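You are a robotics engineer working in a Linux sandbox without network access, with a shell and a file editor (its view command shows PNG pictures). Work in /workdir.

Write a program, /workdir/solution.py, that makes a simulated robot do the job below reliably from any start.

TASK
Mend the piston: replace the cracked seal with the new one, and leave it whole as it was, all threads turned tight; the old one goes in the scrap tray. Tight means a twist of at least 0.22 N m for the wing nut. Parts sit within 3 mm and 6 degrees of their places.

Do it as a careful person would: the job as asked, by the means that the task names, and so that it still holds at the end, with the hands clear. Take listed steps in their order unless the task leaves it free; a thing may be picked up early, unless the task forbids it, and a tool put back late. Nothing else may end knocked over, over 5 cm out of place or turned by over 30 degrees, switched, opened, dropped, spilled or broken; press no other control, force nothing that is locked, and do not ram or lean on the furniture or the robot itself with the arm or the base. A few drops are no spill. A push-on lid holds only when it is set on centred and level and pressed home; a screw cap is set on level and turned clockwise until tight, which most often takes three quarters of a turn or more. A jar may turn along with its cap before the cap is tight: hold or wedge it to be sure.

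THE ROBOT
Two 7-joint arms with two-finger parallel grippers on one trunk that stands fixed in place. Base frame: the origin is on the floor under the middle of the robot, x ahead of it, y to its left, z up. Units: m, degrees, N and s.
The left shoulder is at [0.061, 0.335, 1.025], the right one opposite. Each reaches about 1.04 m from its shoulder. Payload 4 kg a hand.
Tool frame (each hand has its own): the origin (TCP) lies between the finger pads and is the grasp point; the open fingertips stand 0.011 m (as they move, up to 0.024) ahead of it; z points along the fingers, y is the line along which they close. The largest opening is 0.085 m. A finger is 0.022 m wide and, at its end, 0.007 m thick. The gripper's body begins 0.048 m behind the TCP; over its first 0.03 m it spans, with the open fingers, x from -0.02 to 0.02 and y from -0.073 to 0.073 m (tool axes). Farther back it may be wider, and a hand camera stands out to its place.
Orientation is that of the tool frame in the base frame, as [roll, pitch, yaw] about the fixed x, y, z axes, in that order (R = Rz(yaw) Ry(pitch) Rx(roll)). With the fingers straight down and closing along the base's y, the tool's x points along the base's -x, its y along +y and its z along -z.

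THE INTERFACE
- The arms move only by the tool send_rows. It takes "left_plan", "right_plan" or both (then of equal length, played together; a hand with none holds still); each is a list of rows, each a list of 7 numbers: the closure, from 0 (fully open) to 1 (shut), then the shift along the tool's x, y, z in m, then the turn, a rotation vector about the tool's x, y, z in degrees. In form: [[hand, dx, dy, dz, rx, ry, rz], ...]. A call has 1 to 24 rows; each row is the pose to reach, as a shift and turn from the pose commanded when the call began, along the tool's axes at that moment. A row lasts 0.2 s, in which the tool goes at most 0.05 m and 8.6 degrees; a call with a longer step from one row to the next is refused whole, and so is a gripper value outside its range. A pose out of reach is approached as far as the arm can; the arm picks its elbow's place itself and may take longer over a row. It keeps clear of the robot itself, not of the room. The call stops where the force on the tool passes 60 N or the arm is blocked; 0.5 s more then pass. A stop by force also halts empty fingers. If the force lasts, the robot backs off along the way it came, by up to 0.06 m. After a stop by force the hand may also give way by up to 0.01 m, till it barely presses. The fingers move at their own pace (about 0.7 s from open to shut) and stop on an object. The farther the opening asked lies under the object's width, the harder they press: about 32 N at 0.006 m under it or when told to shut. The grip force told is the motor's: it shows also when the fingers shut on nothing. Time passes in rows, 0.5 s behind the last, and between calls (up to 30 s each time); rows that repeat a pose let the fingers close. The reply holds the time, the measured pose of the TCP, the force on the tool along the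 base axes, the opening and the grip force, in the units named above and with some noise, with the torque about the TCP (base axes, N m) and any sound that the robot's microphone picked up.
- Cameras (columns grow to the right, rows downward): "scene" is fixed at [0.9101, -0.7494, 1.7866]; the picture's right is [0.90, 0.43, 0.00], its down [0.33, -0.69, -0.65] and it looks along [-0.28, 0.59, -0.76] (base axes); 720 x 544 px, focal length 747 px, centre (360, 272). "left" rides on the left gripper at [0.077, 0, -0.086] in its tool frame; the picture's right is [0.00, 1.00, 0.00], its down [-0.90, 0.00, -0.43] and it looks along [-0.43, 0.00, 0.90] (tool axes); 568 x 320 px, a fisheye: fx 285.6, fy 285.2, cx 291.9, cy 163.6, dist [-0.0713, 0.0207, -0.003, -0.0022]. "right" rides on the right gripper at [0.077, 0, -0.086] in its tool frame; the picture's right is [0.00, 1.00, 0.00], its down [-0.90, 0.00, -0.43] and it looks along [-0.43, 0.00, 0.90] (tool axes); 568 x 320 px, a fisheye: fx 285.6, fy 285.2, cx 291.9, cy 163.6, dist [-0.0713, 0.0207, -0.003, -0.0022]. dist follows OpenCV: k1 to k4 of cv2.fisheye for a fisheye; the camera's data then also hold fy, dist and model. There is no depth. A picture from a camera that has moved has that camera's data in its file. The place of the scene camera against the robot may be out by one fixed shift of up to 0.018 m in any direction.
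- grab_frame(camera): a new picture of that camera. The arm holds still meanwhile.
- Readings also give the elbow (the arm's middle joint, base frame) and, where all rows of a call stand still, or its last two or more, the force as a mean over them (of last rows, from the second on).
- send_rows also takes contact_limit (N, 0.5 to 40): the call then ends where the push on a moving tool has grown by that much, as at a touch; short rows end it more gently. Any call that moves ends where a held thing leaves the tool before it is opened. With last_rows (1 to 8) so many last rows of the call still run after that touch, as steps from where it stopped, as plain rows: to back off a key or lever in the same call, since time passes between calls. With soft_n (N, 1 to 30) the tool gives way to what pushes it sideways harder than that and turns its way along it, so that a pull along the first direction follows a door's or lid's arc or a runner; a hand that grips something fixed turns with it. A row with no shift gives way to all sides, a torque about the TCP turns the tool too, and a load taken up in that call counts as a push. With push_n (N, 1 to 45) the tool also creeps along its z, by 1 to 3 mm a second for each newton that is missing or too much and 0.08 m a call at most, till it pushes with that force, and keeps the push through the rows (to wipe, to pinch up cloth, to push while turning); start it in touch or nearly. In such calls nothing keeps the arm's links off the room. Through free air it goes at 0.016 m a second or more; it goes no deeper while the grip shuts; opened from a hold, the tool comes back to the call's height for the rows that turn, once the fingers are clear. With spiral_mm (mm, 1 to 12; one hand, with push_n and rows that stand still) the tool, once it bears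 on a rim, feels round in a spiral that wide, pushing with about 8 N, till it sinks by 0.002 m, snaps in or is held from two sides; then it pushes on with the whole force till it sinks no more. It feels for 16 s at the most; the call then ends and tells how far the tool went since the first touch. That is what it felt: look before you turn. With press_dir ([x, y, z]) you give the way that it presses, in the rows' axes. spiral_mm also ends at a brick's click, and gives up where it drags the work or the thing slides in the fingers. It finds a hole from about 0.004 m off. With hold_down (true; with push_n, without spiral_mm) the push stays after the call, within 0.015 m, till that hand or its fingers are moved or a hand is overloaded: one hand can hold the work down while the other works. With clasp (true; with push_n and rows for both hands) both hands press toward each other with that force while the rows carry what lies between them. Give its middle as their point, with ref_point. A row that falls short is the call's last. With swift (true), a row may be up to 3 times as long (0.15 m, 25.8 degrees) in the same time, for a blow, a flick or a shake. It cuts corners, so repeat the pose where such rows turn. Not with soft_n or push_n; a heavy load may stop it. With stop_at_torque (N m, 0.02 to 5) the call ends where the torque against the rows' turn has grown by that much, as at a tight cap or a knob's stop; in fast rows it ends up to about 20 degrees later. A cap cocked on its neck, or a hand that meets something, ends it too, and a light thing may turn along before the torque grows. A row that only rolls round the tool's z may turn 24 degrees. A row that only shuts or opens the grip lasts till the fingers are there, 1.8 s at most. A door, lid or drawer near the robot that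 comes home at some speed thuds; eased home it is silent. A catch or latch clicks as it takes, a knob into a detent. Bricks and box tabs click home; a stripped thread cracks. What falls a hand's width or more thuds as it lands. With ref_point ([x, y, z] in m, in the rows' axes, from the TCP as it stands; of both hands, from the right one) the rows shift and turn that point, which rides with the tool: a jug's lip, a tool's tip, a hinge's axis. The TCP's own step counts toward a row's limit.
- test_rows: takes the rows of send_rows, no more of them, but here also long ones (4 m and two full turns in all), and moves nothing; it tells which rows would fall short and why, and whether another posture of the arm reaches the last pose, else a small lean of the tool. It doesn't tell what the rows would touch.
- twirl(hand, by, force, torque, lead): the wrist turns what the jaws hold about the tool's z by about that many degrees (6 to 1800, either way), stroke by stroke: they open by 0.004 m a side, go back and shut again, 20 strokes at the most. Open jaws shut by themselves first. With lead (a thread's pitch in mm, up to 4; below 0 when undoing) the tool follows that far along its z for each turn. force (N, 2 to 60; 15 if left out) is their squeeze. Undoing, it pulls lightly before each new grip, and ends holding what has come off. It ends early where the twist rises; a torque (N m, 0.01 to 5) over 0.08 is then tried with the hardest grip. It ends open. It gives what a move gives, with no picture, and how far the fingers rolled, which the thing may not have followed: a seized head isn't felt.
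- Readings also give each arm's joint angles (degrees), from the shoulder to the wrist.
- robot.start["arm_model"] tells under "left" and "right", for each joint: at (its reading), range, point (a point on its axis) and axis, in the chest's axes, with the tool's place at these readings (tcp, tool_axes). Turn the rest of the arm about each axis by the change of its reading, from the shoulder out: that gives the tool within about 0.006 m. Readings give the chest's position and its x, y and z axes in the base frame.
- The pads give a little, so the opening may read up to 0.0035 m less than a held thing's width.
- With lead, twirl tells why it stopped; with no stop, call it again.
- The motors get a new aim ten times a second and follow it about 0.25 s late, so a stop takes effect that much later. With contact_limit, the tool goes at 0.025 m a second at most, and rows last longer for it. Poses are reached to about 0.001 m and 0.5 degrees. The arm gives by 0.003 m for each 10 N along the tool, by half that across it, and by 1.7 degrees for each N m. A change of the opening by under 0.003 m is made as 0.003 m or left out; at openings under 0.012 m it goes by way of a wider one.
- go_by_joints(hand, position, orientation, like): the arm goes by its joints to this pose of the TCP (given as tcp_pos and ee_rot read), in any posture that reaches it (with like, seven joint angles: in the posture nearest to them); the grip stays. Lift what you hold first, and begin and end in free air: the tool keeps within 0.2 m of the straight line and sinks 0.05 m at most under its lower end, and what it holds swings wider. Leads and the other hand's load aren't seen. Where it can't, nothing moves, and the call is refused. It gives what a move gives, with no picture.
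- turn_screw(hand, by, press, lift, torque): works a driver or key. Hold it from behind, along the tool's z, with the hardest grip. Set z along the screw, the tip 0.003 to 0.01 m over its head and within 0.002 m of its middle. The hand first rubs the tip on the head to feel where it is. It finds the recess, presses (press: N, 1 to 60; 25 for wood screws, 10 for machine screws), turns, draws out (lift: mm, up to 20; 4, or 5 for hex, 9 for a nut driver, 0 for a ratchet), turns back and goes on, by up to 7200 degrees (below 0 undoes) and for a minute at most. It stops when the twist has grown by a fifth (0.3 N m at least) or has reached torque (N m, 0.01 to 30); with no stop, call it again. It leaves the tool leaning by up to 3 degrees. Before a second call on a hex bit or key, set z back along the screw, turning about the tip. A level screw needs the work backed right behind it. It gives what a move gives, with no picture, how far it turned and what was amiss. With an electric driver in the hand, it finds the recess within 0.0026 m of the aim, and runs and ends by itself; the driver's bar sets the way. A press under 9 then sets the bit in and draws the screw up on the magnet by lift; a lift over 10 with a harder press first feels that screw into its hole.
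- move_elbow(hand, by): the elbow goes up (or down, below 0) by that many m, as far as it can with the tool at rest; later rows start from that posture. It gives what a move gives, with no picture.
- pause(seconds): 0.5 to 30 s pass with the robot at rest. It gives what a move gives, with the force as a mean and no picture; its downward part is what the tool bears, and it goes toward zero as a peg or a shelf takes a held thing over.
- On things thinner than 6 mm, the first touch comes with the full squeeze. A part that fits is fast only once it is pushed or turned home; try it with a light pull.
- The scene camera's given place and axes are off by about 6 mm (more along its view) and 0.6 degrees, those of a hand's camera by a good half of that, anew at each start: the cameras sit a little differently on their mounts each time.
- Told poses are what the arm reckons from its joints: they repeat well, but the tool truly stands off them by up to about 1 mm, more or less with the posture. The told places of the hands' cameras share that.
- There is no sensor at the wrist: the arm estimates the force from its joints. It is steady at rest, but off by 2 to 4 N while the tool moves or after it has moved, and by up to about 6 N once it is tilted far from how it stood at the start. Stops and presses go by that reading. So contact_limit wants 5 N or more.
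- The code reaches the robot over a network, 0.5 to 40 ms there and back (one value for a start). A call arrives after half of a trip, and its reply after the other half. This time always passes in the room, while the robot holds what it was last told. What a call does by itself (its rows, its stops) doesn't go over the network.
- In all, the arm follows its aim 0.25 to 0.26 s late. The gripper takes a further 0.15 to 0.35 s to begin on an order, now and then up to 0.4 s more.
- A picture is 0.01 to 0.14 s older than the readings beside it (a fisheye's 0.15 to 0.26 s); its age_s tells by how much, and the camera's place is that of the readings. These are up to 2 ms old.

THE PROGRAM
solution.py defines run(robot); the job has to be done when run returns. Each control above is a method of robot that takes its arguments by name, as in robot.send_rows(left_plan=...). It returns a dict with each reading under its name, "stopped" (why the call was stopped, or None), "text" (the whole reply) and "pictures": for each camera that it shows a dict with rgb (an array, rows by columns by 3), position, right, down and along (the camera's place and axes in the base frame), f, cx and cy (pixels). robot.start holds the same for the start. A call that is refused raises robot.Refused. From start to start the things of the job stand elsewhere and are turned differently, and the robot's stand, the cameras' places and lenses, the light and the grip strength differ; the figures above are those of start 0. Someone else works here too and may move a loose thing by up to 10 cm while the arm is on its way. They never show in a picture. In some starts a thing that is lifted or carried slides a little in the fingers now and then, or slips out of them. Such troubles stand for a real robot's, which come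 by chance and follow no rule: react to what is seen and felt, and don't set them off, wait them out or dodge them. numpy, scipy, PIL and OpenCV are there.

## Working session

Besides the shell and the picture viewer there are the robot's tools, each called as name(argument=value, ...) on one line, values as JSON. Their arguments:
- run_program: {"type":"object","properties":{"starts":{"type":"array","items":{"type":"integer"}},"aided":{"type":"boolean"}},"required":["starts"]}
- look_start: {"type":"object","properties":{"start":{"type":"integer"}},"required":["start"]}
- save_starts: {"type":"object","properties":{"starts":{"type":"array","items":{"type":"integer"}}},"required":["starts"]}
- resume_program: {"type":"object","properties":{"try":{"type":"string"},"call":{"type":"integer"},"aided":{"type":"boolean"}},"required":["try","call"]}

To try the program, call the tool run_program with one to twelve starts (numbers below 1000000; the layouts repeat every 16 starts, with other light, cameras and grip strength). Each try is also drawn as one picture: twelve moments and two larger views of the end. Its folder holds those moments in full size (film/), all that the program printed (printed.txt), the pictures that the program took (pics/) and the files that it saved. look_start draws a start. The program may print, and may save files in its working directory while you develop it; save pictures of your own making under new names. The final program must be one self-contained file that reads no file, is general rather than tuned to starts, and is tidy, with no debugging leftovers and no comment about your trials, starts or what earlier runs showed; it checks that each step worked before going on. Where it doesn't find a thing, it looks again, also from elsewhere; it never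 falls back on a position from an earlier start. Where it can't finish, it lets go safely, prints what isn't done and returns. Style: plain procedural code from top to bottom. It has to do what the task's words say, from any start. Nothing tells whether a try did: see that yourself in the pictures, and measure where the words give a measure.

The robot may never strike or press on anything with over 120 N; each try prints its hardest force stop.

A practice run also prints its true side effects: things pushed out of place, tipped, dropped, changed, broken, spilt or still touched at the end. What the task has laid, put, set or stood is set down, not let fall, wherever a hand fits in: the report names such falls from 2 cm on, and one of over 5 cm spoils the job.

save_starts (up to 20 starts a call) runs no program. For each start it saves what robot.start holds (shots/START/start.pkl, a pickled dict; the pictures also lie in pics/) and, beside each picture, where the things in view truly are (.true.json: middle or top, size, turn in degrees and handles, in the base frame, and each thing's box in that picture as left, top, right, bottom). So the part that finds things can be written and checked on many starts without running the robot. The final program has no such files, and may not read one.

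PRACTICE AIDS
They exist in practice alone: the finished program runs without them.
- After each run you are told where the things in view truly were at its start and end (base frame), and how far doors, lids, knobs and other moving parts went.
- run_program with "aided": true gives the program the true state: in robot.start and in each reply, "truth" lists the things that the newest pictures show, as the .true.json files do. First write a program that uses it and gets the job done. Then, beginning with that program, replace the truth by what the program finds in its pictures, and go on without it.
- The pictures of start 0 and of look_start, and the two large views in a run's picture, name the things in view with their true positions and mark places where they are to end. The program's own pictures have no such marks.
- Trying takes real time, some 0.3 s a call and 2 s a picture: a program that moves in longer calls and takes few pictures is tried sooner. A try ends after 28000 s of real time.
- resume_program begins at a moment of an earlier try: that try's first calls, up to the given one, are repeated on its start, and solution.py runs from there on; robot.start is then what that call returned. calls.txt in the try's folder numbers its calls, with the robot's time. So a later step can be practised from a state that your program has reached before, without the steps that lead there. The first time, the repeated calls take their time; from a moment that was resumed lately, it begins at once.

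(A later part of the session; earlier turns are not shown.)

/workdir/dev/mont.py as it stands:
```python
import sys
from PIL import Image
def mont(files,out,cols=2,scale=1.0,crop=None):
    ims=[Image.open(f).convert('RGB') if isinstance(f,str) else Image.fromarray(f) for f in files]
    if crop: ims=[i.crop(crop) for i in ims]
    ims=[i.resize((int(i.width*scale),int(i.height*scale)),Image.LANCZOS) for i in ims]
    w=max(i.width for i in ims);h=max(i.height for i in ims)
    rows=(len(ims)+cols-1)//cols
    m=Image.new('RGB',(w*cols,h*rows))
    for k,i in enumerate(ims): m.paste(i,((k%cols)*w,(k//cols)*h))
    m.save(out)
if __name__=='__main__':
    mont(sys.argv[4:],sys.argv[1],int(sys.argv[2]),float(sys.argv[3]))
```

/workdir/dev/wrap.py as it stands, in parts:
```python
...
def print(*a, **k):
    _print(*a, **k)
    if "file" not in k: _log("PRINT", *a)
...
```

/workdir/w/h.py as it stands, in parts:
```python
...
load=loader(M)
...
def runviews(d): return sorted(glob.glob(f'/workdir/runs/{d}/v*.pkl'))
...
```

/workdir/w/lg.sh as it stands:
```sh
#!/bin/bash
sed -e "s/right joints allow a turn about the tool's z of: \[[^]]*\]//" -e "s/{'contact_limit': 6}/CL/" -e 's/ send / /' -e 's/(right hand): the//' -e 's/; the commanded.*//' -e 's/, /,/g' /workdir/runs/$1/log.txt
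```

run_program(starts=[34,35,36,37,38,39,40,41,42,44,45,47], aided=true)

```text
start 34: the program ran to its end; ended at 534 s after 267 calls; force stops 0; side effects: none; picture: runs/016_start34/film.png
truly, at the start (base frame, m): new seal middle [0.599, -0.112, 0.729], turned -37.0 degrees; backing plate middle [0.712, -0.11, 0.825], turned -43.0 degrees; spacer sleeve middle [0.712, -0.11, 0.835], turned -43.0 degrees; wing nut middle [0.712, -0.11, 0.852], turned -43.0 degrees; cracked seal middle [0.712, -0.11, 0.811], turned -43.0 degrees; scrap top [0.538, 0.011, 0.724], turned -43.0 degrees; scrap tray middle [0.538, 0.011, 0.731], turned -43.0 degrees; piston body middle [0.712, -0.11, 0.791], turned -43.0 degrees; piston leaflet middle [0.863, 0.123, 0.853], turned -55.0 degrees
truly, at the end (base frame, m): new seal middle [0.712, -0.111, 0.811], turned -43.0 degrees; backing plate middle [0.712, -0.111, 0.824], turned -83.0 degrees; spacer sleeve middle [0.712, -0.111, 0.835], turned -68.0 degrees; wing nut middle [0.712, -0.11, 0.852], turned -123.0 degrees; cracked seal middle [0.539, 0.014, 0.733], turned 3.0 degrees; scrap top [0.538, 0.011, 0.724], turned -43.0 degrees; piston body middle [0.712, -0.11, 0.791], turned -45.0 degrees; scrap tray middle [0.538, 0.011, 0.731], turned -43.0 degrees
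Trying again: the fingers did not close on the spacer sleeve.
The piston has its new seal, and the cracked one lies in the scrap tray.
calls 267 clock 533.6 real 793

start 35: the program ran to its end; ended at 492 s after 245 calls; force stops 0; side effects: none; picture: runs/016_start35/film.png
truly, at the start (base frame, m): new seal middle [0.575, -0.126, 0.729], turned -156.0 degrees; backing plate middle [0.677, -0.075, 0.825], turned -43.0 degrees; spacer sleeve middle [0.677, -0.075, 0.835], turned -43.0 degrees; wing nut middle [0.677, -0.075, 0.852], turned -43.0 degrees; cracked seal middle [0.677, -0.075, 0.811], turned -43.0 degrees; scrap top [0.503, 0.047, 0.724], turned -43.0 degrees; scrap tray middle [0.503, 0.047, 0.731], turned -43.0 degrees; piston body middle [0.677, -0.075, 0.791], turned -43.0 degrees; piston leaflet middle [0.76, 0.103, 0.853], turned -45.0 degrees
truly, at the end (base frame, m): new seal middle [0.677, -0.076, 0.811], turned -161.0 degrees; backing plate middle [0.676, -0.075, 0.824], turned -96.0 degrees; spacer sleeve middle [0.677, -0.075, 0.835], turned -50.0 degrees; wing nut middle [0.677, -0.075, 0.852], turned -118.0 degrees; cracked seal middle [0.502, 0.048, 0.733], turned 1.0 degrees; scrap top [0.503, 0.047, 0.724], turned -43.0 degrees; piston body middle [0.677, -0.075, 0.791], turned -45.0 degrees; scrap tray middle [0.503, 0.047, 0.731], turned -43.0 degrees
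The piston has its new seal, and the cracked one lies in the scrap tray.
calls 245 clock 491.8 real 707

start 36: the program ran to its end; ended at 525 s after 268 calls; force stops 0; side effects: none; picture: runs/016_start36/film.png
truly, at the start (base frame, m): new seal middle [0.706, -0.218, 0.729], turned 72.0 degrees; backing plate middle [0.677, -0.075, 0.825], turned -43.0 degrees; spacer sleeve middle [0.677, -0.075, 0.835], turned -43.0 degrees; wing nut middle [0.677, -0.075, 0.852], turned -43.0 degrees; cracked seal middle [0.677, -0.075, 0.811], turned -43.0 degrees; scrap top [0.503, 0.046, 0.724], turned -43.0 degrees; scrap tray middle [0.503, 0.046, 0.731], turned -43.0 degrees; piston body middle [0.677, -0.075, 0.791], turned -43.0 degrees; piston leaflet middle [0.874, 0.059, 0.853], turned -42.0 degrees
truly, at the end (base frame, m): new seal middle [0.678, -0.075, 0.811], turned 68.0 degrees; backing plate middle [0.677, -0.076, 0.824], turned -84.0 degrees; spacer sleeve middle [0.676, -0.075, 0.835], turned -54.0 degrees; wing nut middle [0.677, -0.075, 0.852], turned -123.0 degrees; cracked seal middle [0.5, 0.048, 0.733], turned -11.0 degrees; scrap top [0.503, 0.046, 0.724], turned -43.0 degrees; piston body middle [0.677, -0.075, 0.791], turned -45.0 degrees; scrap tray middle [0.503, 0.046, 0.731], turned -43.0 degrees
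Trying again: the wing nut has slipped out of the fingers.
The piston has its new seal, and the cracked one lies in the scrap tray.
calls 268 clock 525.1 real 765

start 37: the program ran to its end; ended at 532 s after 316 calls; force stops 0; side effects: none; picture: runs/016_start37/film.png
truly, at the start (base frame, m): new seal middle [0.886, -0.248, 0.729], turned -75.0 degrees; backing plate middle [0.712, -0.11, 0.825], turned -43.0 degrees; spacer sleeve middle [0.712, -0.11, 0.835], turned -43.0 degrees; wing nut middle [0.712, -0.11, 0.852], turned -43.0 degrees; cracked seal middle [0.712, -0.11, 0.811], turned -43.0 degrees; scrap top [0.538, 0.011, 0.724], turned -43.0 degrees; scrap tray middle [0.538, 0.011, 0.731], turned -43.0 degrees; piston body middle [0.712, -0.11, 0.791], turned -43.0 degrees; piston leaflet middle [0.784, 0.063, 0.853], turned -36.0 degrees
truly, at the end (base frame, m): new seal middle [0.712, -0.111, 0.811], turned -74.0 degrees; backing plate middle [0.713, -0.11, 0.825], turned -43.0 degrees; spacer sleeve middle [0.713, -0.11, 0.835], turned -37.0 degrees; wing nut middle [0.614, -0.235, 0.728], turned -23.0 degrees; cracked seal middle [0.539, 0.011, 0.733], turned -28.0 degrees; scrap top [0.538, 0.011, 0.724], turned -43.0 degrees; piston body middle [0.712, -0.11, 0.791], turned -43.0 degrees; scrap tray middle [0.538, 0.011, 0.731], turned -43.0 degrees; piston leaflet middle [0.784, 0.063, 0.853], turned -36.0 degrees
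Trying again: the fingers did not close on the spacer sleeve.
Trying again: the wing nut has slipped out of the fingers.
Trying again: the wing nut is no longer where it was.
Not done: the wing nut was not found.
calls 316 clock 531.9 real 765

start 38: the program ran to its end; ended at 510 s after 260 calls; force stops 0; side effects: none; picture: runs/016_start38/film.png
truly, at the start (base frame, m): new seal middle [0.624, -0.163, 0.729], turned -145.0 degrees; backing plate middle [0.677, -0.075, 0.825], turned -43.0 degrees; spacer sleeve middle [0.677, -0.075, 0.835], turned -43.0 degrees; wing nut middle [0.677, -0.075, 0.852], turned -43.0 degrees; cracked seal middle [0.677, -0.075, 0.811], turned -43.0 degrees; scrap top [0.503, 0.047, 0.724], turned -43.0 degrees; scrap tray middle [0.503, 0.047, 0.731], turned -43.0 degrees; piston body middle [0.677, -0.075, 0.791], turned -43.0 degrees; piston leaflet middle [0.856, 0.026, 0.853], turned -39.0 degrees
truly, at the end (base frame, m): new seal middle [0.677, -0.076, 0.811], turned -152.0 degrees; backing plate middle [0.676, -0.075, 0.824], turned -55.0 degrees; spacer sleeve middle [0.677, -0.075, 0.835], turned -56.0 degrees; wing nut middle [0.677, -0.075, 0.852], turned -113.0 degrees; cracked seal middle [0.5, 0.046, 0.733], turned -44.0 degrees; scrap top [0.503, 0.047, 0.724], turned -43.0 degrees; piston body middle [0.677, -0.075, 0.791], turned -45.0 degrees; scrap tray middle [0.503, 0.047, 0.731], turned -43.0 degrees
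The piston has its new seal, and the cracked one lies in the scrap tray.
calls 260 clock 509.7 real 737

start 39: the program ran to its end; ended at 501 s after 246 calls; force stops 0; side effects: none; picture: runs/016_start39/film.png
truly, at the start (base frame, m): new seal middle [0.74, -0.23, 0.729], turned 65.0 degrees; backing plate middle [0.677, -0.075, 0.825], turned -43.0 degrees; spacer sleeve middle [0.677, -0.075, 0.835], turned -43.0 degrees; wing nut middle [0.677, -0.075, 0.852], turned -43.0 degrees; cracked seal middle [0.677, -0.075, 0.811], turned -43.0 degrees; scrap top [0.503, 0.047, 0.724], turned -43.0 degrees; scrap tray middle [0.503, 0.047, 0.731], turned -43.0 degrees; piston body middle [0.677, -0.075, 0.791], turned -43.0 degrees; piston leaflet middle [0.796, 0.164, 0.853], turned -32.0 degrees
truly, at the end (base frame, m): new seal middle [0.677, -0.076, 0.811], turned 60.0 degrees; backing plate middle [0.677, -0.075, 0.824], turned -79.0 degrees; spacer sleeve middle [0.677, -0.076, 0.835], turned -49.0 degrees; wing nut middle [0.677, -0.075, 0.852], turned -119.0 degrees; cracked seal middle [0.502, 0.05, 0.733], turned -102.0 degrees; scrap top [0.503, 0.047, 0.724], turned -43.0 degrees; piston body middle [0.677, -0.075, 0.791], turned -45.0 degrees; scrap tray middle [0.503, 0.047, 0.731], turned -43.0 degrees
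The piston has its new seal, and the cracked one lies in the scrap tray.
calls 246 clock 501.3 real 752

start 40: the program ran to its end; ended at 494 s after 242 calls; force stops 0; side effects: none; picture: runs/016_start40/film.png
truly, at the start (base frame, m): new seal middle [0.842, -0.289, 0.729], turned -153.0 degrees; backing plate middle [0.677, -0.075, 0.825], turned -43.0 degrees; spacer sleeve middle [0.677, -0.075, 0.835], turned -43.0 degrees; wing nut middle [0.677, -0.075, 0.852], turned -43.0 degrees; cracked seal middle [0.677, -0.075, 0.811], turned -43.0 degrees; scrap top [0.503, 0.047, 0.724], turned -43.0 degrees; scrap tray middle [0.503, 0.047, 0.731], turned -43.0 degrees; piston body middle [0.677, -0.075, 0.791], turned -43.0 degrees
truly, at the end (base frame, m): new seal middle [0.677, -0.075, 0.811], turned -158.0 degrees; backing plate middle [0.677, -0.074, 0.824], turned -50.0 degrees; spacer sleeve middle [0.677, -0.074, 0.835], turned -50.0 degrees; wing nut middle [0.677, -0.075, 0.852], turned -105.0 degrees; cracked seal middle [0.501, 0.048, 0.733], turned -42.0 degrees; scrap top [0.503, 0.047, 0.724], turned -43.0 degrees; piston body middle [0.677, -0.075, 0.791], turned -45.0 degrees; scrap tray middle [0.503, 0.047, 0.731], turned -43.0 degrees
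The piston has its new seal, and the cracked one lies in the scrap tray.
calls 242 clock 494.0 real 717

start 41: the program ran to its end; ended at 544 s after 291 calls; force stops 0; side effects: none; picture: runs/016_start41/film.png
truly, at the start (base frame, m): new seal middle [0.768, -0.324, 0.729], turned 156.0 degrees; backing plate middle [0.712, -0.11, 0.825], turned -43.0 degrees; spacer sleeve middle [0.712, -0.11, 0.835], turned -43.0 degrees; wing nut middle [0.712, -0.11, 0.852], turned -43.0 degrees; cracked seal middle [0.712, -0.11, 0.811], turned -43.0 degrees; scrap top [0.538, 0.011, 0.724], turned -43.0 degrees; scrap tray middle [0.538, 0.011, 0.731], turned -43.0 degrees
truly, at the end (base frame, m): new seal middle [0.713, -0.111, 0.811], turned 152.0 degrees; backing plate middle [0.712, -0.11, 0.824], turned -68.0 degrees; spacer sleeve middle [0.711, -0.111, 0.835], turned -49.0 degrees; wing nut middle [0.712, -0.11, 0.852], turned -114.0 degrees; cracked seal middle [0.538, 0.012, 0.733], turned -29.0 degrees; scrap top [0.538, 0.011, 0.724], turned -43.0 degrees; piston body middle [0.712, -0.11, 0.791], turned -45.0 degrees; scrap tray middle [0.538, 0.011, 0.731], turned -43.0 degrees
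Trying again: the backing plate has slipped out of the fingers.
Trying again: the backing plate has slipped out of the fingers.
The piston has its new seal, and the cracked one lies in the scrap tray.
calls 291 clock 544.3 real 813

start 42: the program ran to its end; ended at 382 s after 240 calls; force stops 0; side effects: none; picture: runs/016_start42/film.png
truly, at the start (base frame, m): new seal middle [0.741, -0.189, 0.729], turned -144.0 degrees; backing plate middle [0.677, -0.075, 0.825], turned -43.0 degrees; spacer sleeve middle [0.677, -0.075, 0.835], turned -43.0 degrees; wing nut middle [0.677, -0.075, 0.852], turned -43.0 degrees; cracked seal middle [0.677, -0.075, 0.811], turned -43.0 degrees; scrap top [0.503, 0.047, 0.724], turned -43.0 degrees; scrap tray middle [0.503, 0.047, 0.731], turned -43.0 degrees; piston body middle [0.677, -0.075, 0.791], turned -43.0 degrees
truly, at the end (base frame, m): new seal middle [0.677, -0.074, 0.811], turned -144.0 degrees; backing plate middle [0.505, -0.121, 0.725], turned -44.0 degrees; spacer sleeve middle [0.648, 0.035, 0.726], turned -58.0 degrees; wing nut middle [0.587, -0.155, 0.732], turned -24.0 degrees; cracked seal middle [0.501, 0.05, 0.733], turned -117.0 degrees; scrap top [0.503, 0.047, 0.724], turned -43.0 degrees; piston body middle [0.677, -0.075, 0.791], turned -43.0 degrees; scrap tray middle [0.503, 0.047, 0.731], turned -43.0 degrees
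Trying again: the fingers did not close on the backing plate.
Trying again: the backing plate is no longer where it was.
Trying again: the backing plate is no longer where it was.
Trying again: the fingers did not close on the backing plate.
Not done: the backing plate could not be put in its place.
calls 240 clock 382.4 real 596

start 44: the program ran to its end; ended at 565 s after 297 calls; force stops 0; side effects: none; picture: runs/016_start44/film.png
truly, at the start (base frame, m): new seal middle [0.694, -0.273, 0.729], turned 88.0 degrees; backing plate middle [0.677, -0.075, 0.825], turned -43.0 degrees; spacer sleeve middle [0.677, -0.075, 0.835], turned -43.0 degrees; wing nut middle [0.677, -0.075, 0.852], turned -43.0 degrees; cracked seal middle [0.677, -0.075, 0.811], turned -43.0 degrees; scrap top [0.503, 0.046, 0.724], turned -43.0 degrees; scrap tray middle [0.503, 0.046, 0.731], turned -43.0 degrees; piston body middle [0.677, -0.075, 0.791], turned -43.0 degrees
truly, at the end (base frame, m): new seal middle [0.677, -0.075, 0.811], turned 73.0 degrees; backing plate middle [0.676, -0.075, 0.824], turned -66.0 degrees; spacer sleeve middle [0.677, -0.075, 0.835], turned -43.0 degrees; wing nut middle [0.677, -0.075, 0.852], turned -117.0 degrees; cracked seal middle [0.501, 0.047, 0.733], turned -13.0 degrees; scrap top [0.503, 0.046, 0.724], turned -43.0 degrees; piston body middle [0.677, -0.075, 0.791], turned -45.0 degrees; scrap tray middle [0.503, 0.046, 0.731], turned -43.0 degrees
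Trying again: the wing nut has slipped out of the fingers.
Trying again: the wing nut has slipped out of the fingers.
The piston has its new seal, and the cracked one lies in the scrap tray.
calls 297 clock 564.8 real 830

start 45: the program ran to its end; ended at 547 s after 271 calls; force stops 0; side effects: none; picture: runs/016_start45/film.png
truly, at the start (base frame, m): new seal middle [0.775, -0.186, 0.729], turned 59.0 degrees; backing plate middle [0.677, -0.075, 0.825], turned -43.0 degrees; spacer sleeve middle [0.677, -0.075, 0.835], turned -43.0 degrees; wing nut middle [0.677, -0.075, 0.852], turned -43.0 degrees; cracked seal middle [0.677, -0.075, 0.811], turned -43.0 degrees; scrap top [0.503, 0.047, 0.724], turned -43.0 degrees; scrap tray middle [0.503, 0.047, 0.731], turned -43.0 degrees; piston body middle [0.677, -0.075, 0.791], turned -43.0 degrees; piston leaflet middle [0.807, 0.185, 0.853], turned -42.0 degrees
truly, at the end (base frame, m): new seal middle [0.677, -0.076, 0.811], turned 54.0 degrees; backing plate middle [0.677, -0.076, 0.824], turned -81.0 degrees; spacer sleeve middle [0.677, -0.075, 0.835], turned -51.0 degrees; wing nut middle [0.677, -0.075, 0.852], turned -106.0 degrees; cracked seal middle [0.5, 0.047, 0.733], turned -101.0 degrees; scrap top [0.503, 0.047, 0.724], turned -43.0 degrees; piston body middle [0.677, -0.075, 0.791], turned -45.0 degrees; scrap tray middle [0.503, 0.047, 0.731], turned -43.0 degrees
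Trying again: the wing nut is no longer where it was.
The piston has its new seal, and the cracked one lies in the scrap tray.
calls 271 clock 546.6 real 813

start 47: the program ran to its end; ended at 490 s after 246 calls; force stops 0; side effects: none; picture: runs/016_start47/film.png
truly, at the start (base frame, m): new seal middle [0.762, -0.251, 0.729], turned -55.0 degrees; backing plate middle [0.677, -0.075, 0.825], turned -43.0 degrees; spacer sleeve middle [0.677, -0.075, 0.835], turned -43.0 degrees; wing nut middle [0.677, -0.075, 0.852], turned -43.0 degrees; cracked seal middle [0.677, -0.075, 0.811], turned -43.0 degrees; scrap top [0.503, 0.047, 0.724], turned -43.0 degrees; scrap tray middle [0.503, 0.047, 0.731], turned -43.0 degrees; piston body middle [0.677, -0.075, 0.791], turned -43.0 degrees; piston leaflet middle [0.797, 0.11, 0.853], turned -47.0 degrees
truly, at the end (base frame, m): new seal middle [0.677, -0.075, 0.811], turned -59.0 degrees; backing plate middle [0.677, -0.074, 0.824], turned -51.0 degrees; spacer sleeve middle [0.677, -0.075, 0.835], turned -51.0 degrees; wing nut middle [0.677, -0.075, 0.852], turned -123.0 degrees; cracked seal middle [0.5, 0.047, 0.733], turned -43.0 degrees; scrap top [0.503, 0.047, 0.724], turned -43.0 degrees; piston body middle [0.677, -0.075, 0.791], turned -45.0 degrees; scrap tray middle [0.503, 0.047, 0.731], turned -43.0 degrees
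The piston has its new seal, and the cracked one lies in the scrap tray.
calls 246 clock 490.0 real 767
```

```bash
cd /workdir; cat > w/tr.sh <<'E'
#!/bin/bash
# compact view around each PRINT
/workdir/w/lg.sh $1 | grep -v paus | sed -e 's/ Mz .* j7 [-0-9.]*//' | awk -v B=${2:-7} '{L[NR]=$0} /PRINT (Try|Not)/{for(i=NR-B;i<=NR;i++) if(i>last) print L[i]; last=NR; f=1; print "--"} f&&/find/{if(NR>last){print L[NR]; n++; if(n>=2){f=0;n=0}}}' | cut -c1-165
E
chmod +x w/tr.sh; for s in 34 36 37; do echo "=== $s"; w/tr.sh 016_start$s; done
```

```text
=== 34
166  308.4  [632.1,-199.5,912.6] [-180.0,0.1,143.8] w 0.0377 F [-1.5,0.1,-0.8]
167  309.7  [632.7,-198.5,800.5] [-179.8,0.0,143.9] w 0.0377 F [0.3,0.9,-0.7]
169  310.7    find spacer sleeve [634.7,-201.2,715.7] err [2.7,-1.2,-4.3] axis [0.0,0.0] yaw 0 true (-42.0,0) score 0.6 0.0s
170  311.5  [634.5,-201.7,801.0] [179.8,0.2,143.9] w 0.0377 F [-1.2,1.0,0.7]
171  314.8 CL [634.1,-200.5,746.1] [180.0,0.1,143.9] w 0.0377 F [-2.7,0.5,-0.1]
172  316.1  [634.5,-201.4,746.1] [180.0,0.1,143.9] w 0.0 F [-2.1,0.7,0.1]
173  317.2  [634.5,-201.4,746.1] [180.0,0.1,143.9] w 0.036 F [-2.1,0.8,0.2]
173  317.2 PRINT Trying again: the fingers did not close on the spacer sleeve.
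--
189  330.0    find spacer sleeve [627.1,-253.7,720.6] err [1.1,0.3,0.6] axis [0.0,0.0] yaw 0 true (-61.0,0) score 0.64 12.0s
189  330.0    find spacer sleeve NONE true [626.0,-254.0,720.0] (-61.0,0) 0.0s
=== 36
185  336.6  [597.4,-164.7,803.9] [179.8,-0.1,154.1] w 0.0304 F [1.5,-1.3,2.2]
187  337.6    find wing nut [596.9,-165.8,720.9] err [0.9,-0.8,0.9] axis [0.0,0.0] yaw 155 true (-25.0,0) score 0.51 0.2s
188  338.4  [596.6,-165.8,804.0] [-179.9,0.2,154.6] w 0.0304 F [1.1,-1.0,0.1]
189  341.9 CL [596.8,-165.4,748.1] [179.8,-0.2,154.6] w 0.0304 F [-0.6,-2.2,0.7]
190  343.2  [596.8,-165.4,748.1] [179.8,-0.2,154.6] w 0.0168 F [-0.5,-2.4,0.9]
191  344.5  [596.6,-166.1,761.0] [179.8,-0.2,154.6] w 0.0168 F [-0.2,-0.6,-0.7]
192  345.9  [597.1,-165.8,855.3] [179.7,-0.1,154.6] w 0.0 F [1.7,0.0,0.4] stopped in row 6  held thing left the tool
192  345.9 PRINT Trying again: the wing nut has slipped out of the fingers.
--
208  358.2    find wing nut [593.5,-168.3,718.7] err [0.5,-2.3,-1.3] axis [0.0,0.0] yaw 154 true (-26.0,0) score 0.27 5.6s
208  358.2    find wing nut NONE true [593.0,-166.0,720.0] (-26.0,0) 0.0s
=== 37
167  318.4  [742.4,-228.8,910.8] [-179.8,0.0,39.4] w 0.0381 F [-1.3,-0.1,-0.4]
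168  320.5  [742.0,-229.9,801.8] [-179.8,-0.1,39.4] w 0.0381 F [-0.3,-0.7,-0.5]
170  321.5    find spacer sleeve [742.3,-229.3,720.8] err [0.3,0.7,0.8] axis [0.0,0.0] yaw 0 true (-44.0,0) score 0.4 0.0s
171  322.4  [742.0,-229.7,801.3] [-179.8,0.0,38.9] w 0.0381 F [-0.9,-0.8,-0.7]
172  325.7 CL [742.7,-229.3,746.5] [179.7,0.1,38.9] w 0.0381 F [0.1,-1.4,0.7]
173  327.0  [742.7,-229.3,746.5] [179.7,0.1,38.9] w 0.0 F [0.0,-1.3,0.7]
174  328.3  [742.7,-229.3,746.5] [179.7,0.1,38.9] w 0.0361 F [0.0,-1.3,0.7]
174  328.3 PRINT Trying again: the fingers did not close on the spacer sleeve.
--
190  343.9    find spacer sleeve [771.9,-190.1,719.3] err [-1.1,-0.1,-0.7] axis [0.0,0.0] yaw 0 true (-39.0,0) score 0.57 10.3s
190  343.9    find spacer sleeve NONE true [773.0,-190.0,720.0] (-39.0,0) 0.0s
210  387.9  [632.1,-200.1,803.2] [179.8,-0.2,150.3] w 0.0305 F [-1.7,-0.4,-0.3]
212  388.9    find wing nut [632.5,-199.3,720.9] err [-0.5,0.7,0.9] axis [0.0,0.0] yaw 151 true (-29.0,0) score 0.47 0.2s
213  389.9  [632.8,-198.8,803.5] [-179.9,0.2,151.3] w 0.0305 F [-2.4,-0.9,0.0]
214  393.2 CL [632.4,-199.1,748.7] [179.8,-0.2,151.3] w 0.0305 F [-2.1,-0.3,0.8]
215  394.5  [632.4,-199.1,748.6] [179.8,-0.2,151.3] w 0.0168 F [-2.2,-0.4,0.5]
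216  395.8  [632.3,-200.1,761.0] [179.8,-0.2,151.3] w 0.0168 F [-1.8,-0.3,-2.3]
217  397.2  [631.9,-199.4,836.3] [179.8,-0.2,151.3] w 0.0 F [-1.4,-0.4,0.1] stopped in row 5  held thing left the tool
217  397.2 PRINT Trying again: the wing nut has slipped out of the fingers.
--
233  409.9    find wing nut NONE true [614.0,-235.0,714.0] (-23.0,116) 5.4s
233  409.9    find wing nut NONE true [614.0,-235.0,714.0] (-23.0,116) 0.0s
263  452.9    find wing nut [597.7,-231.8,715.3] err [-16.3,3.2,1.3] axis [0.0,0.0] yaw 142 true (-23.0,116) score 0.18 6.4s
263  452.9    find wing nut NONE true [614.0,-235.0,714.0] (-23.0,116) 0.0s
263  452.9 >> pick_up wing nut
264  465.3  [597.5,-231.1,911.4] [179.8,0.1,142.1] w 0.0308 F [-1.7,-0.7,-1.9]
265  467.4  [597.0,-232.2,803.6] [179.9,-0.1,142.1] w 0.0308 F [-1.6,-1.0,-1.1]
267  468.4    find wing nut NONE true [614.0,-235.0,714.0] (-23.0,116) 0.1s
269  469.6    find wing nut NONE true [614.0,-235.0,714.0] (-23.0,116) 0.5s
269  469.6 PRINT Trying again: the wing nut is no longer where it was.
--
285  483.0    find wing nut [598.6,-232.3,714.6] err [-15.4,2.7,0.6] axis [0.0,0.0] yaw 144 true (-23.0,116) score 0.2 5.4s
285  483.0    find wing nut NONE true [614.0,-235.0,714.0] (-23.0,116) 0.0s
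304  513.7  [450.0,-209.9,1079.7] [-179.7,9.9,-179.9] w 0.0848 F [-1.6,-2.5,-1.1]
307  515.7  [451.4,-140.4,1080.6] [-179.9,9.9,179.4] w 0.0848 F [-2.0,-2.0,-0.6]
310  517.6  [450.6,-70.8,1078.6] [-179.9,9.9,180.0] w 0.0848 F [-2.5,-1.9,-0.3]
313  519.6  [449.7,-0.7,1079.6] [-179.9,9.9,-180.0] w 0.0848 F [-2.5,-1.9,-1.2]
315  520.6    tray ([536.2,10.6,720.8],[-1.8,-0.4,0.8]) 0.8s
315  520.6    find wing nut NONE true [614.0,-235.0,714.0] (-23.0,116) 6.5s
315  520.6    find wing nut NONE true [614.0,-235.0,714.0] (-23.0,116) 0.0s
315  520.6 PRINT Not done: the wing nut was not found.
--
```

```bash
cd /workdir; for s in 41 42 44 45; do echo "=== $s"; w/tr.sh 016_start$s; done
```

```text
=== 41
 93  208.0  [710.9,-108.8,899.5] [179.8,0.1,174.0] w 0.0616 F [0.7,-1.2,0.1]
 95  209.0    find backing plate [712.1,-111.2,819.1] err [0.1,-0.2,-0.9] axis [0.0,0.0] yaw 0 true (-43.0,0) score 0.52 0.1s
 96  209.8  [713.4,-111.5,899.0] [179.8,0.1,174.0] w 0.0616 F [1.2,-1.6,-0.8]
 97  213.2 CL [711.7,-111.6,843.8] [-179.7,0.0,174.4] w 0.0616 F [0.9,0.4,-0.1]
 98  214.8  [711.8,-111.4,844.2] [-179.7,0.0,174.4] w 0.0475 F [0.8,0.4,0.1]
 99  216.1  [711.3,-111.3,855.8] [-179.7,0.0,174.4] w 0.0475 F [2.1,-0.2,-1.9]
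100  217.4  [711.6,-112.0,912.1] [-179.8,0.0,174.3] w 0.0144 F [-0.7,-1.4,0.0] stopped in row 3  held thing left the tool
100  217.4 PRINT Trying again: the backing plate has slipped out of the fingers.
--
115  228.7    find backing plate NONE true [713.0,-110.0,820.0] (-44.0,0) 0.5s
115  228.7    find backing plate [712.8,-109.7,819.3] err [-0.2,0.3,-0.7] axis [0.0,0.0] yaw 0 true (-44.0,0) score 0.4 0.1s
117  235.4  [713.6,-110.1,899.4] [179.9,0.0,174.1] w 0.0619 F [1.7,-1.3,0.4]
119  236.4    find backing plate [713.0,-109.8,819.3] err [0.0,0.2,-0.7] axis [0.0,0.0] yaw 0 true (-44.0,0) score 0.5 0.0s
120  237.2  [713.4,-109.8,899.7] [179.9,0.0,174.1] w 0.0619 F [1.6,-1.1,0.2]
121  240.5 CL [712.3,-109.8,844.1] [179.9,-0.1,174.1] w 0.0619 F [-0.3,-1.2,-0.1]
122  242.3  [712.2,-109.8,844.0] [179.9,-0.1,174.1] w 0.0475 F [-0.4,-1.3,0.0]
123  243.6  [712.1,-110.1,856.6] [179.9,-0.1,174.1] w 0.0475 F [0.6,-1.3,-0.2]
124  244.8  [711.3,-108.8,908.2] [-179.7,-0.1,174.2] w 0.0029 F [-0.6,-0.6,0.2] stopped in row 3  held thing left the tool
124  244.8 PRINT Trying again: the backing plate has slipped out of the fingers.
--
140  256.5    find backing plate NONE true [712.0,-111.0,820.0] (-46.0,0) 0.7s
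140  256.5    find backing plate [711.5,-110.4,820.0] err [-0.5,0.6,0.0] axis [0.0,0.0] yaw 0 true (-46.0,0) score 0.37 0.1s
=== 42
148  280.8  [567.9,-74.8,911.7] [179.8,-0.1,42.5] w 0.0615 F [-0.4,2.7,1.3]
149  282.1  [567.7,-74.0,799.0] [179.8,-0.1,42.6] w 0.0615 F [0.0,1.3,1.2]
151  283.1    find backing plate [566.9,-74.6,719.1] err [-0.1,0.4,-0.9] axis [0.0,0.0] yaw 0 true (-43.0,0) score 0.5 0.1s
152  283.9  [566.4,-74.5,799.5] [179.8,-0.1,43.1] w 0.0615 F [-0.2,1.2,0.2]
153  287.2 CL [567.0,-74.7,743.1] [-179.7,0.2,42.7] w 0.0615 F [0.7,-0.4,1.4]
154  288.7  [567.0,-74.3,744.8] [-179.8,0.1,42.7] w 0.0 F [0.0,0.3,1.7]
155  290.2  [567.2,-74.9,744.5] [-179.7,0.1,42.7] w 0.06 F [0.6,0.3,0.9]
155  290.2 PRINT Trying again: the fingers did not close on the backing plate.
--
171  305.7    find backing plate NONE true [505.0,-121.0,720.0] (-44.0,0) 0.6s
171  305.7    find backing plate [672.9,-76.4,821.4] err [167.9,44.6,101.4] axis [0.0,0.0] yaw 0 true (-44.0,0) score 0.26 0.1s
171  305.7    find backing plate NONE true [505.0,-121.0,720.0] (-44.0,0) 0.6s
171  305.7    find backing plate [672.9,-76.4,821.4] err [167.9,44.6,101.4] axis [0.0,0.0] yaw 0 true (-44.0,0) score 0.26 0.1s
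171  305.7 >> pick_up backing plate
172  312.0  [673.3,-76.1,911.7] [-179.9,-0.1,178.0] w 0.0621 F [1.2,0.3,-1.5]
173  312.9  [672.5,-76.1,899.8] [-179.9,0.0,178.0] w 0.0621 F [0.0,1.1,0.5]
175  313.9    find backing plate NONE true [505.0,-121.0,720.0] (-44.0,0) 0.0s
177  314.9    find backing plate NONE true [505.0,-121.0,720.0] (-44.0,0) 0.1s
177  314.9 PRINT Trying again: the backing plate is no longer where it was.
--
193  326.6    find backing plate NONE true [505.0,-121.0,720.0] (-44.0,0) 0.7s
193  326.6    find backing plate [673.0,-77.2,821.4] err [168.0,43.8,101.4] axis [0.0,0.0] yaw 0 true (-44.0,0) score 0.26 0.1s
193  326.6    find backing plate NONE true [505.0,-121.0,720.0] (-44.0,0) 0.7s
193  326.6    find backing plate [673.0,-77.2,821.4] err [168.0,43.8,101.4] axis [0.0,0.0] yaw 0 true (-44.0,0) score 0.26 0.1s
193  326.6 >> pick_up backing plate
194  332.5  [672.9,-76.8,912.0] [179.9,-0.1,177.8] w 0.0621 F [0.8,1.6,0.0]
195  333.2  [673.8,-77.8,899.0] [-180.0,0.0,177.7] w 0.0621 F [0.1,1.0,1.5]
197  334.2    find backing plate NONE true [505.0,-121.0,720.0] (-44.0,0) 0.0s
199  335.3    find backing plate NONE true [505.0,-121.0,720.0] (-44.0,0) 0.1s
199  335.3 PRINT Trying again: the backing plate is no longer where it was.
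--
215  347.2    find backing plate NONE true [505.0,-121.0,720.0] (-44.0,0) 0.6s
215  347.2    find backing plate [673.9,-76.7,819.8] err [168.9,44.3,99.8] axis [0.0,0.0] yaw 0 true (-44.0,0) score 0.26 0.1s
216  353.4  [674.7,-76.6,911.0] [-179.9,0.0,177.9] w 0.0621 F [1.1,1.8,0.4]
217  354.1  [673.5,-77.3,899.3] [-179.8,0.1,177.8] w 0.0621 F [0.7,-0.4,1.5]
219  355.1    find backing plate [672.8,-78.3,821.4] err [167.8,42.7,101.4] axis [0.0,0.0] yaw 0 true (-44.0,0) score 0.26 0.0s
220  355.9  [672.9,-78.2,899.9] [-179.9,0.1,177.9] w 0.0621 F [0.8,-0.4,1.3]
221  359.2 CL [672.9,-78.3,843.6] [179.7,-0.1,177.9] w 0.0621 F [-0.8,1.8,-0.4]
222  360.7  [672.6,-76.3,845.5] [179.4,-0.1,178.1] w 0.0072 F [0.9,3.3,0.3]
223  362.0  [672.8,-78.1,844.7] [179.9,-0.1,178.1] w 0.0597 F [-0.6,1.2,-0.4]
223  362.0 PRINT Trying again: the fingers did not close on the backing plate.
--
239  375.8    find backing plate NONE true [505.0,-121.0,720.0] (-44.0,0) 0.6s
239  375.8    find backing plate [673.0,-76.1,821.3] err [168.0,44.9,101.3] axis [0.0,0.0] yaw 0 true (-44.0,0) score 0.26 0.1s
228  368.2  [529.6,-209.2,1059.4] [-179.7,10.2,-179.9] w 0.0853 F [0.4,1.4,0.5]
231  370.8  [529.2,-140.5,1060.3] [179.9,9.7,-179.9] w 0.0853 F [0.0,2.2,0.4]
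234  372.9  [530.7,-69.5,1060.5] [-180.0,10.1,179.7] w 0.0853 F [-0.2,0.8,0.2]
237  374.8  [529.9,-0.3,1059.9] [-179.9,9.9,-179.9] w 0.0853 F [-0.3,1.4,0.8]
239  375.8    tray ([503.4,45.5,721.4],[0.4,-1.5,1.4]) 0.8s
239  375.8    find backing plate NONE true [505.0,-121.0,720.0] (-44.0,0) 0.6s
239  375.8    find backing plate [673.0,-76.1,821.3] err [168.0,44.9,101.3] axis [0.0,0.0] yaw 0 true (-44.0,0) score 0.26 0.1s
239  375.8 PRINT Not done: the backing plate could not be put in its place.
--
=== 44
 62  164.7 >> set_aside
 63  165.6  [677.7,-75.6,911.7] [179.9,-0.1,177.7] w 0.0152 F [1.6,0.1,-0.3]
 64  167.1  [558.0,-86.5,911.3] [180.0,0.0,177.6] w 0.0152 F [1.6,-0.8,0.0]
 66  168.1    find wing nut [557.2,-86.3,883.9] err [-0.8,-0.3,2.9] axis [0.0,-0.0] yaw -26 true (-24.0,0) score 0.28 0.0s
 66  168.1    find wing nut [558.9,-86.5,882.4] err [0.9,-0.5,1.4] axis [-3.9,0.3] yaw -22 true (-24.0,0) score 0.27 1.9s
 66  168.1 >> set_down
 67  171.9  [557.6,-84.4,778.7] [180.0,-0.2,177.7] w 0.0 F [0.6,-1.0,1.9] stopped in row 7  held thing left the tool
 67  171.9 PRINT Trying again: the wing nut has slipped out of the fingers.
--
 83  184.7    find wing nut [557.7,-84.9,719.2] err [1.7,0.1,-0.8] axis [0.0,0.0] yaw 156 true (-24.0,0) score 0.3 7.6s
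 83  184.7    find wing nut NONE true [556.0,-85.0,720.0] (-24.0,0) 0.0s
214  375.4  [588.3,-155.6,802.9] [-179.9,-0.1,156.2] w 0.0308 F [1.4,0.2,1.1]
216  376.4    find wing nut [588.3,-155.1,721.1] err [1.3,-0.1,1.1] axis [0.0,0.0] yaw 156 true (-24.0,0) score 0.42 0.2s
217  377.3  [588.2,-155.7,803.4] [-180.0,0.0,156.2] w 0.0308 F [1.4,-0.2,1.0]
218  380.6 CL [587.7,-154.5,748.4] [-179.9,-0.1,156.7] w 0.0308 F [1.2,-1.2,2.3]
219  381.7  [587.7,-154.5,748.4] [-179.9,-0.1,156.7] w 0.0167 F [1.2,-1.0,2.2]
220  383.0  [588.0,-154.5,760.9] [-179.9,0.0,156.7] w 0.0167 F [-0.2,-0.8,1.1]
221  384.2  [587.9,-154.9,837.2] [-179.9,0.0,156.7] w 0.0 F [0.4,0.0,-0.3] stopped in row 5  held thing left the tool
221  384.2 PRINT Trying again: the wing nut has slipped out of the fingers.
--
237  396.8    find wing nut [586.5,-155.1,720.8] err [1.5,-0.1,0.8] axis [0.0,0.0] yaw 156 true (-24.0,0) score 0.26 7.4s
237  396.8    find wing nut NONE true [585.0,-155.0,720.0] (-24.0,0) 0.0s
=== 45
181  335.7  [676.7,-74.3,910.9] [179.9,-0.1,42.9] w 0.0357 F [-0.7,0.1,-1.4]
183  336.7    find spacer sleeve [676.5,-74.0,829.6] err [-0.5,0.0,0.6] axis [0.0,0.0] yaw 0 true (-43.0,0) score 0.45 0.0s
183  336.7 >> pick_up wing nut
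184  339.1  [586.6,-155.4,911.1] [-179.7,-0.2,-25.2] w 0.0308 F [-1.4,-1.4,1.3]
185  340.4  [587.3,-154.8,803.0] [180.0,0.1,-25.0] w 0.0308 F [-1.2,-3.2,0.5]
187  341.4    find wing nut NONE true [618.0,-240.0,720.0] (-5.0,0) 0.0s
189  342.4    find wing nut NONE true [618.0,-240.0,720.0] (-5.0,0) 1.2s
189  342.4 PRINT Trying again: the wing nut is no longer where it was.
--
206  360.8    find wing nut [618.3,-240.1,719.3] err [0.3,-0.1,-0.7] axis [0.0,0.0] yaw -5 true (-5.0,0) score 0.26 12.9s
206  360.8    find wing nut NONE true [618.0,-240.0,720.0] (-5.0,0) 0.0s
```

```bash
cd /workdir/w; cat h.py | head -60; python3 - <<'E'
import pickle,glob,re,numpy as np
from scipy.spatial.transform import Rotation as R
for d in sorted(glob.glob('/workdir/runs/01[56]_start*')):
    out=[]
    for f in sorted(glob.glob(d+'/v*.pkl')):
        q=pickle.load(open(f,'rb')); a=q['arm']; tcp=np.array(a['right_tcp_pos']); 
        if a['right_finger_force']<5: continue
        A=R.from_euler('xyz',a['right_ee_rot'],degrees=True).as_matrix()
        for t in q['truth']:
            if 'centre' in t and t['name'] in('wing nut','spacer sleeve','backing plate','new seal','cracked seal'):
                c=np.array(t['centre'])
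                w={'wing nut':.0165,'spacer sleeve':.024,'backing plate':.048}.get(t['name'],.0585)
                if np.linalg.norm(c-tcp)<0.035 and abs(a['right_width']-w)<0.004:
                    l=(c-tcp)@A*1000
                    out.append(f"{t['name'].split()[0][:3]} {l[0]:.0f},{l[2]:.0f},t{t['tilt']}")
    print(d[-7:],' | '.join(out))
E
```

```text
import sys; sys.path.insert(0,'/workdir/dev')
import pickle, numpy as np, json, time, types, glob, os, cv2
M=types.ModuleType('M'); exec(''.join(open(f).read() for f in sorted(glob.glob('/workdir/dev/p[0-9].py'))),M.__dict__)
from ld import *
from mont import mont
load=loader(M)
np.set_printoptions(precision=3,suppress=True,linewidth=200)
DS=['013_start21','013_start30','013_start24','013_start25']+[f'012_start{s}' for s in (17,18,19,20,23,27)]
def survey(d):
    f=f'/workdir/w/mount_{d}.pkl'
    if not os.path.exists(f):
        pickle.dump(M.calibrate_camera([load(f'/workdir/runs/{d}/s{k}.pkl') for k in range(5)])[0],open(f,'wb'))
    m=pickle.load(open(f,'rb'))
    V=[load(f'/workdir/runs/{d}/s{k}.pkl',m) for k in range(5)]
    T={}
    for v in V: T.update(v.truth)
    return V,T,m
def lv(f):
    r=pickle.load(open(f,'rb')); return load(f,r['mount'])
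def runviews(d): return sorted(glob.glob(f'/workdir/runs/{d}/v*.pkl'))
def survey2(d):
    fs=runviews(d); m=pickle.load(open(fs[5],'rb'))['mount'] if len(fs)>5 else M.calibrate_camera([load(f) for f in fs[:5]])[0]
    V=[load(f,m) for f in fs[:5]]; T={}
    for v in V: T.update(v.truth)
    return V,T,m
_start0 win -1,18,t0 | win -1,17,t0 | spa 0,19,t0 | bac 0,18,t0 | cra -1,11,t1 | new -4,14,t0 | bac -1,18,t0 | spa -1,20,t0 | win 0,16,t0
start17 win 1,17,t1 | win 2,16,t0 | spa 2,19,t0 | bac -0,18,t0 | cra 1,11,t1 | new -2,17,t0 | bac -1,19,t0 | spa 1,20,t0 | win -1,17,t0
start27 win 0,18,t1 | win 1,18,t0 | spa 0,18,t0 | bac 2,18,t1 | cra -1,11,t0 | new 0,11,t0 | bac 1,18,t0 | spa 3,19,t0 | spa 4,19,t0 | win 0,16,t1
start30 win -0,17,t1 | win -0,17,t1 | spa 1,19,t0 | bac -0,19,t0 | cra -1,11,t1 | new -1,12,t0 | bac 0,19,t0 | spa 2,20,t0 | win -0,17,t0
start34 win -1,17,t0 | win 0,17,t0 | spa 0,21,t0 | bac -0,20,t0 | cra 0,12,t0 | new -0,12,t0 | bac 2,19,t0 | spa 2,20,t0 | win -0,17,t0
start35 win -0,17,t0 | win 0,17,t0 | spa 1,19,t0 | bac 1,19,t0 | cra 0,12,t0 | new -0,12,t0 | bac 1,18,t0 | spa 1,20,t0 | win 0,17,t0
start36 win 2,16,t1 | win 2,16,t1 | spa 3,19,t0 | bac 2,19,t0 | cra 0,12,t1 | new -1,12,t0 | bac 1,19,t0 | spa 2,23,t0 | win 1,17,t0
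start37 win 0,18,t0 | win 0,17,t0 | spa 0,20,t0 | bac 0,19,t0 | cra -2,12,t1 | new -5,15,t0 | bac 1,18,t0 | spa -6,24,t2
start38 win -0,19,t0 | win -0,19,t0 | spa 2,21,t0 | bac 1,19,t0 | cra -0,12,t0 | new -2,14,t0 | bac 2,19,t0 | spa 0,21,t0 | win 0,18,t0
start39 win 1,17,t0 | win 1,18,t0 | spa 1,19,t0 | bac 0,18,t0 | cra -0,12,t1 | new -2,12,t0 | bac 1,18,t0 | spa 0,19,t0 | win 0,16,t0
start40 win 0,17,t0 | win -0,17,t0 | spa -0,20,t0 | bac -1,20,t0 | cra -1,11,t1 | new 3,16,t0 | bac -0,19,t0 | spa -1,21,t0 | win -0,17,t0
start41 win -1,17,t0 | win -0,17,t0 | spa -0,21,t0 | bac 1,19,t0 | cra -2,13,t0 | new -0,13,t0 | bac 1,19,t0 | spa 1,19,t0 | win -1,17,t0
start42 win -0,18,t0 | win 1,18,t0 | spa 0,22,t0 | bac 1,20,t1 | cra -1,14,t1 | new -3,14,t0
start44 win -0,18,t0 | win -0,18,t0 | win 1,18,t0 | spa -2,21,t0 | bac 0,20,t0 | cra 0,12,t0 | new 0,11,t0 | bac 1,18,t0 | spa -2,22,t0 | win -0,17,t0
start45 win 0,17,t0 | win 0,18,t0 | spa 1,19,t0 | bac -0,19,t0 | cra -1,11,t1 | new -2,13,t0 | bac -1,19,t0 | spa -1,19,t0 | win -0,17,t1
start47 win -0,16,t0 | win -1,16,t0 | spa -0,21,t0 | bac 0,19,t0 | cra 0,12,t0 | new 2,13,t0 | bac 1,19,t0 | spa 2,20,t0 | win 1,18,t0
```

```bash
cd /workdir/w; cat ../dev/mont.py ../dev/ld.py; python3 - <<'E'
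from h import *
fs=runviews('016_start42'); print([f[-7:-4] for f in fs])
sel=[f for f in fs if 156<=int(f[-7:-4])<=171]
ims=[pickle.load(open(f,'rb'))['pictures']['right']['rgb'] for f in fs[:5:2]+sel[::2]]
from PIL import Image
Image.fromarray(np.vstack([np.hstack([ims[k],ims[k+3]]) for k in range(3)])).save('a.png')
E
```

```text
import sys
from PIL import Image
def mont(files,out,cols=2,scale=1.0,crop=None):
    ims=[Image.open(f).convert('RGB') if isinstance(f,str) else Image.fromarray(f) for f in files]
    if crop: ims=[i.crop(crop) for i in ims]
    ims=[i.resize((int(i.width*scale),int(i.height*scale)),Image.LANCZOS) for i in ims]
    w=max(i.width for i in ims);h=max(i.height for i in ims)
    rows=(len(ims)+cols-1)//cols
    m=Image.new('RGB',(w*cols,h*rows))
    for k,i in enumerate(ims): m.paste(i,((k%cols)*w,(k//cols)*h))
    m.save(out)
if __name__=='__main__':
    mont(sys.argv[4:],sys.argv[1],int(sys.argv[2]),float(sys.argv[3]))
import pickle, numpy as np, cv2
from scipy.spatial.transform import Rotation as Rot
def loader(M):
    def load(f,mount=np.zeros(6)):
        r=pickle.load(open(f,'rb')); a=r['arm']
        v=M.make_view(r['pictures']['right'],np.array(a['right_tcp_pos']),Rot.from_euler('xyz',a['right_ee_rot'],degrees=True).as_matrix(),a['right_width'],mount)
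        v.truth={x['name']:x for x in r.get('truth',[])}; return v
    return load
def foot(t): return np.array([*t['centre'][:2],t['foot_top_z'][0]])
def zoom(v,box,s,pts=(),gamma=1):
    x0,y0,x1,y1=box; big=cv2.copyMakeBorder(v.rgb.astype(np.uint8),200,200,200,200,cv2.BORDER_CONSTANT)
    im=cv2.resize(big[y0+200:y1+200,x0+200:x1+200],None,fx=s,fy=s,interpolation=cv2.INTER_CUBIC)
    if gamma!=1: im=(255*(im/255.)**gamma).astype(np.uint8)
    cols=[(255,0,0),(0,255,0),(0,128,255),(255,0,255),(0,255,255)]
    for k,p in enumerate(pts):
        for u in np.reshape(p,(-1,2)):
            cv2.circle(im,(int(round(((u[0]-x0+.5)*s-.5)*16)),int(round(((u[1]-y0+.5)*s-.5)*16))),14,cols[k%5],-1,cv2.LINE_AA,4)
    return im
def over(M,v,shape,place,axes,size=300,half=None):
    px,n,f=M.edge_pixels(v,shape,place,axes); c=px.mean(0).astype(int); h=half or int(np.abs(px-c).max()*1.3)+4
    return cv2.resize(zoom(v,(c[0]-h,c[1]-h,c[0]+h,c[1]+h),size/2/h,[px[f]]),(size,size))
['005', '008', '011', '014', '017', '020', '023', '026', '061', '066', '072', '076', '084', '090', '095', '103', '109', '114', '122', '128', '133', '141', '147', '151', '159', '162', '165', '168', '171', '175', '177', '181', '184', '187', '190', '193', '197', '199', '203', '206', '209', '212', '215', '219', '227', '230', '233', '236', '239']
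```

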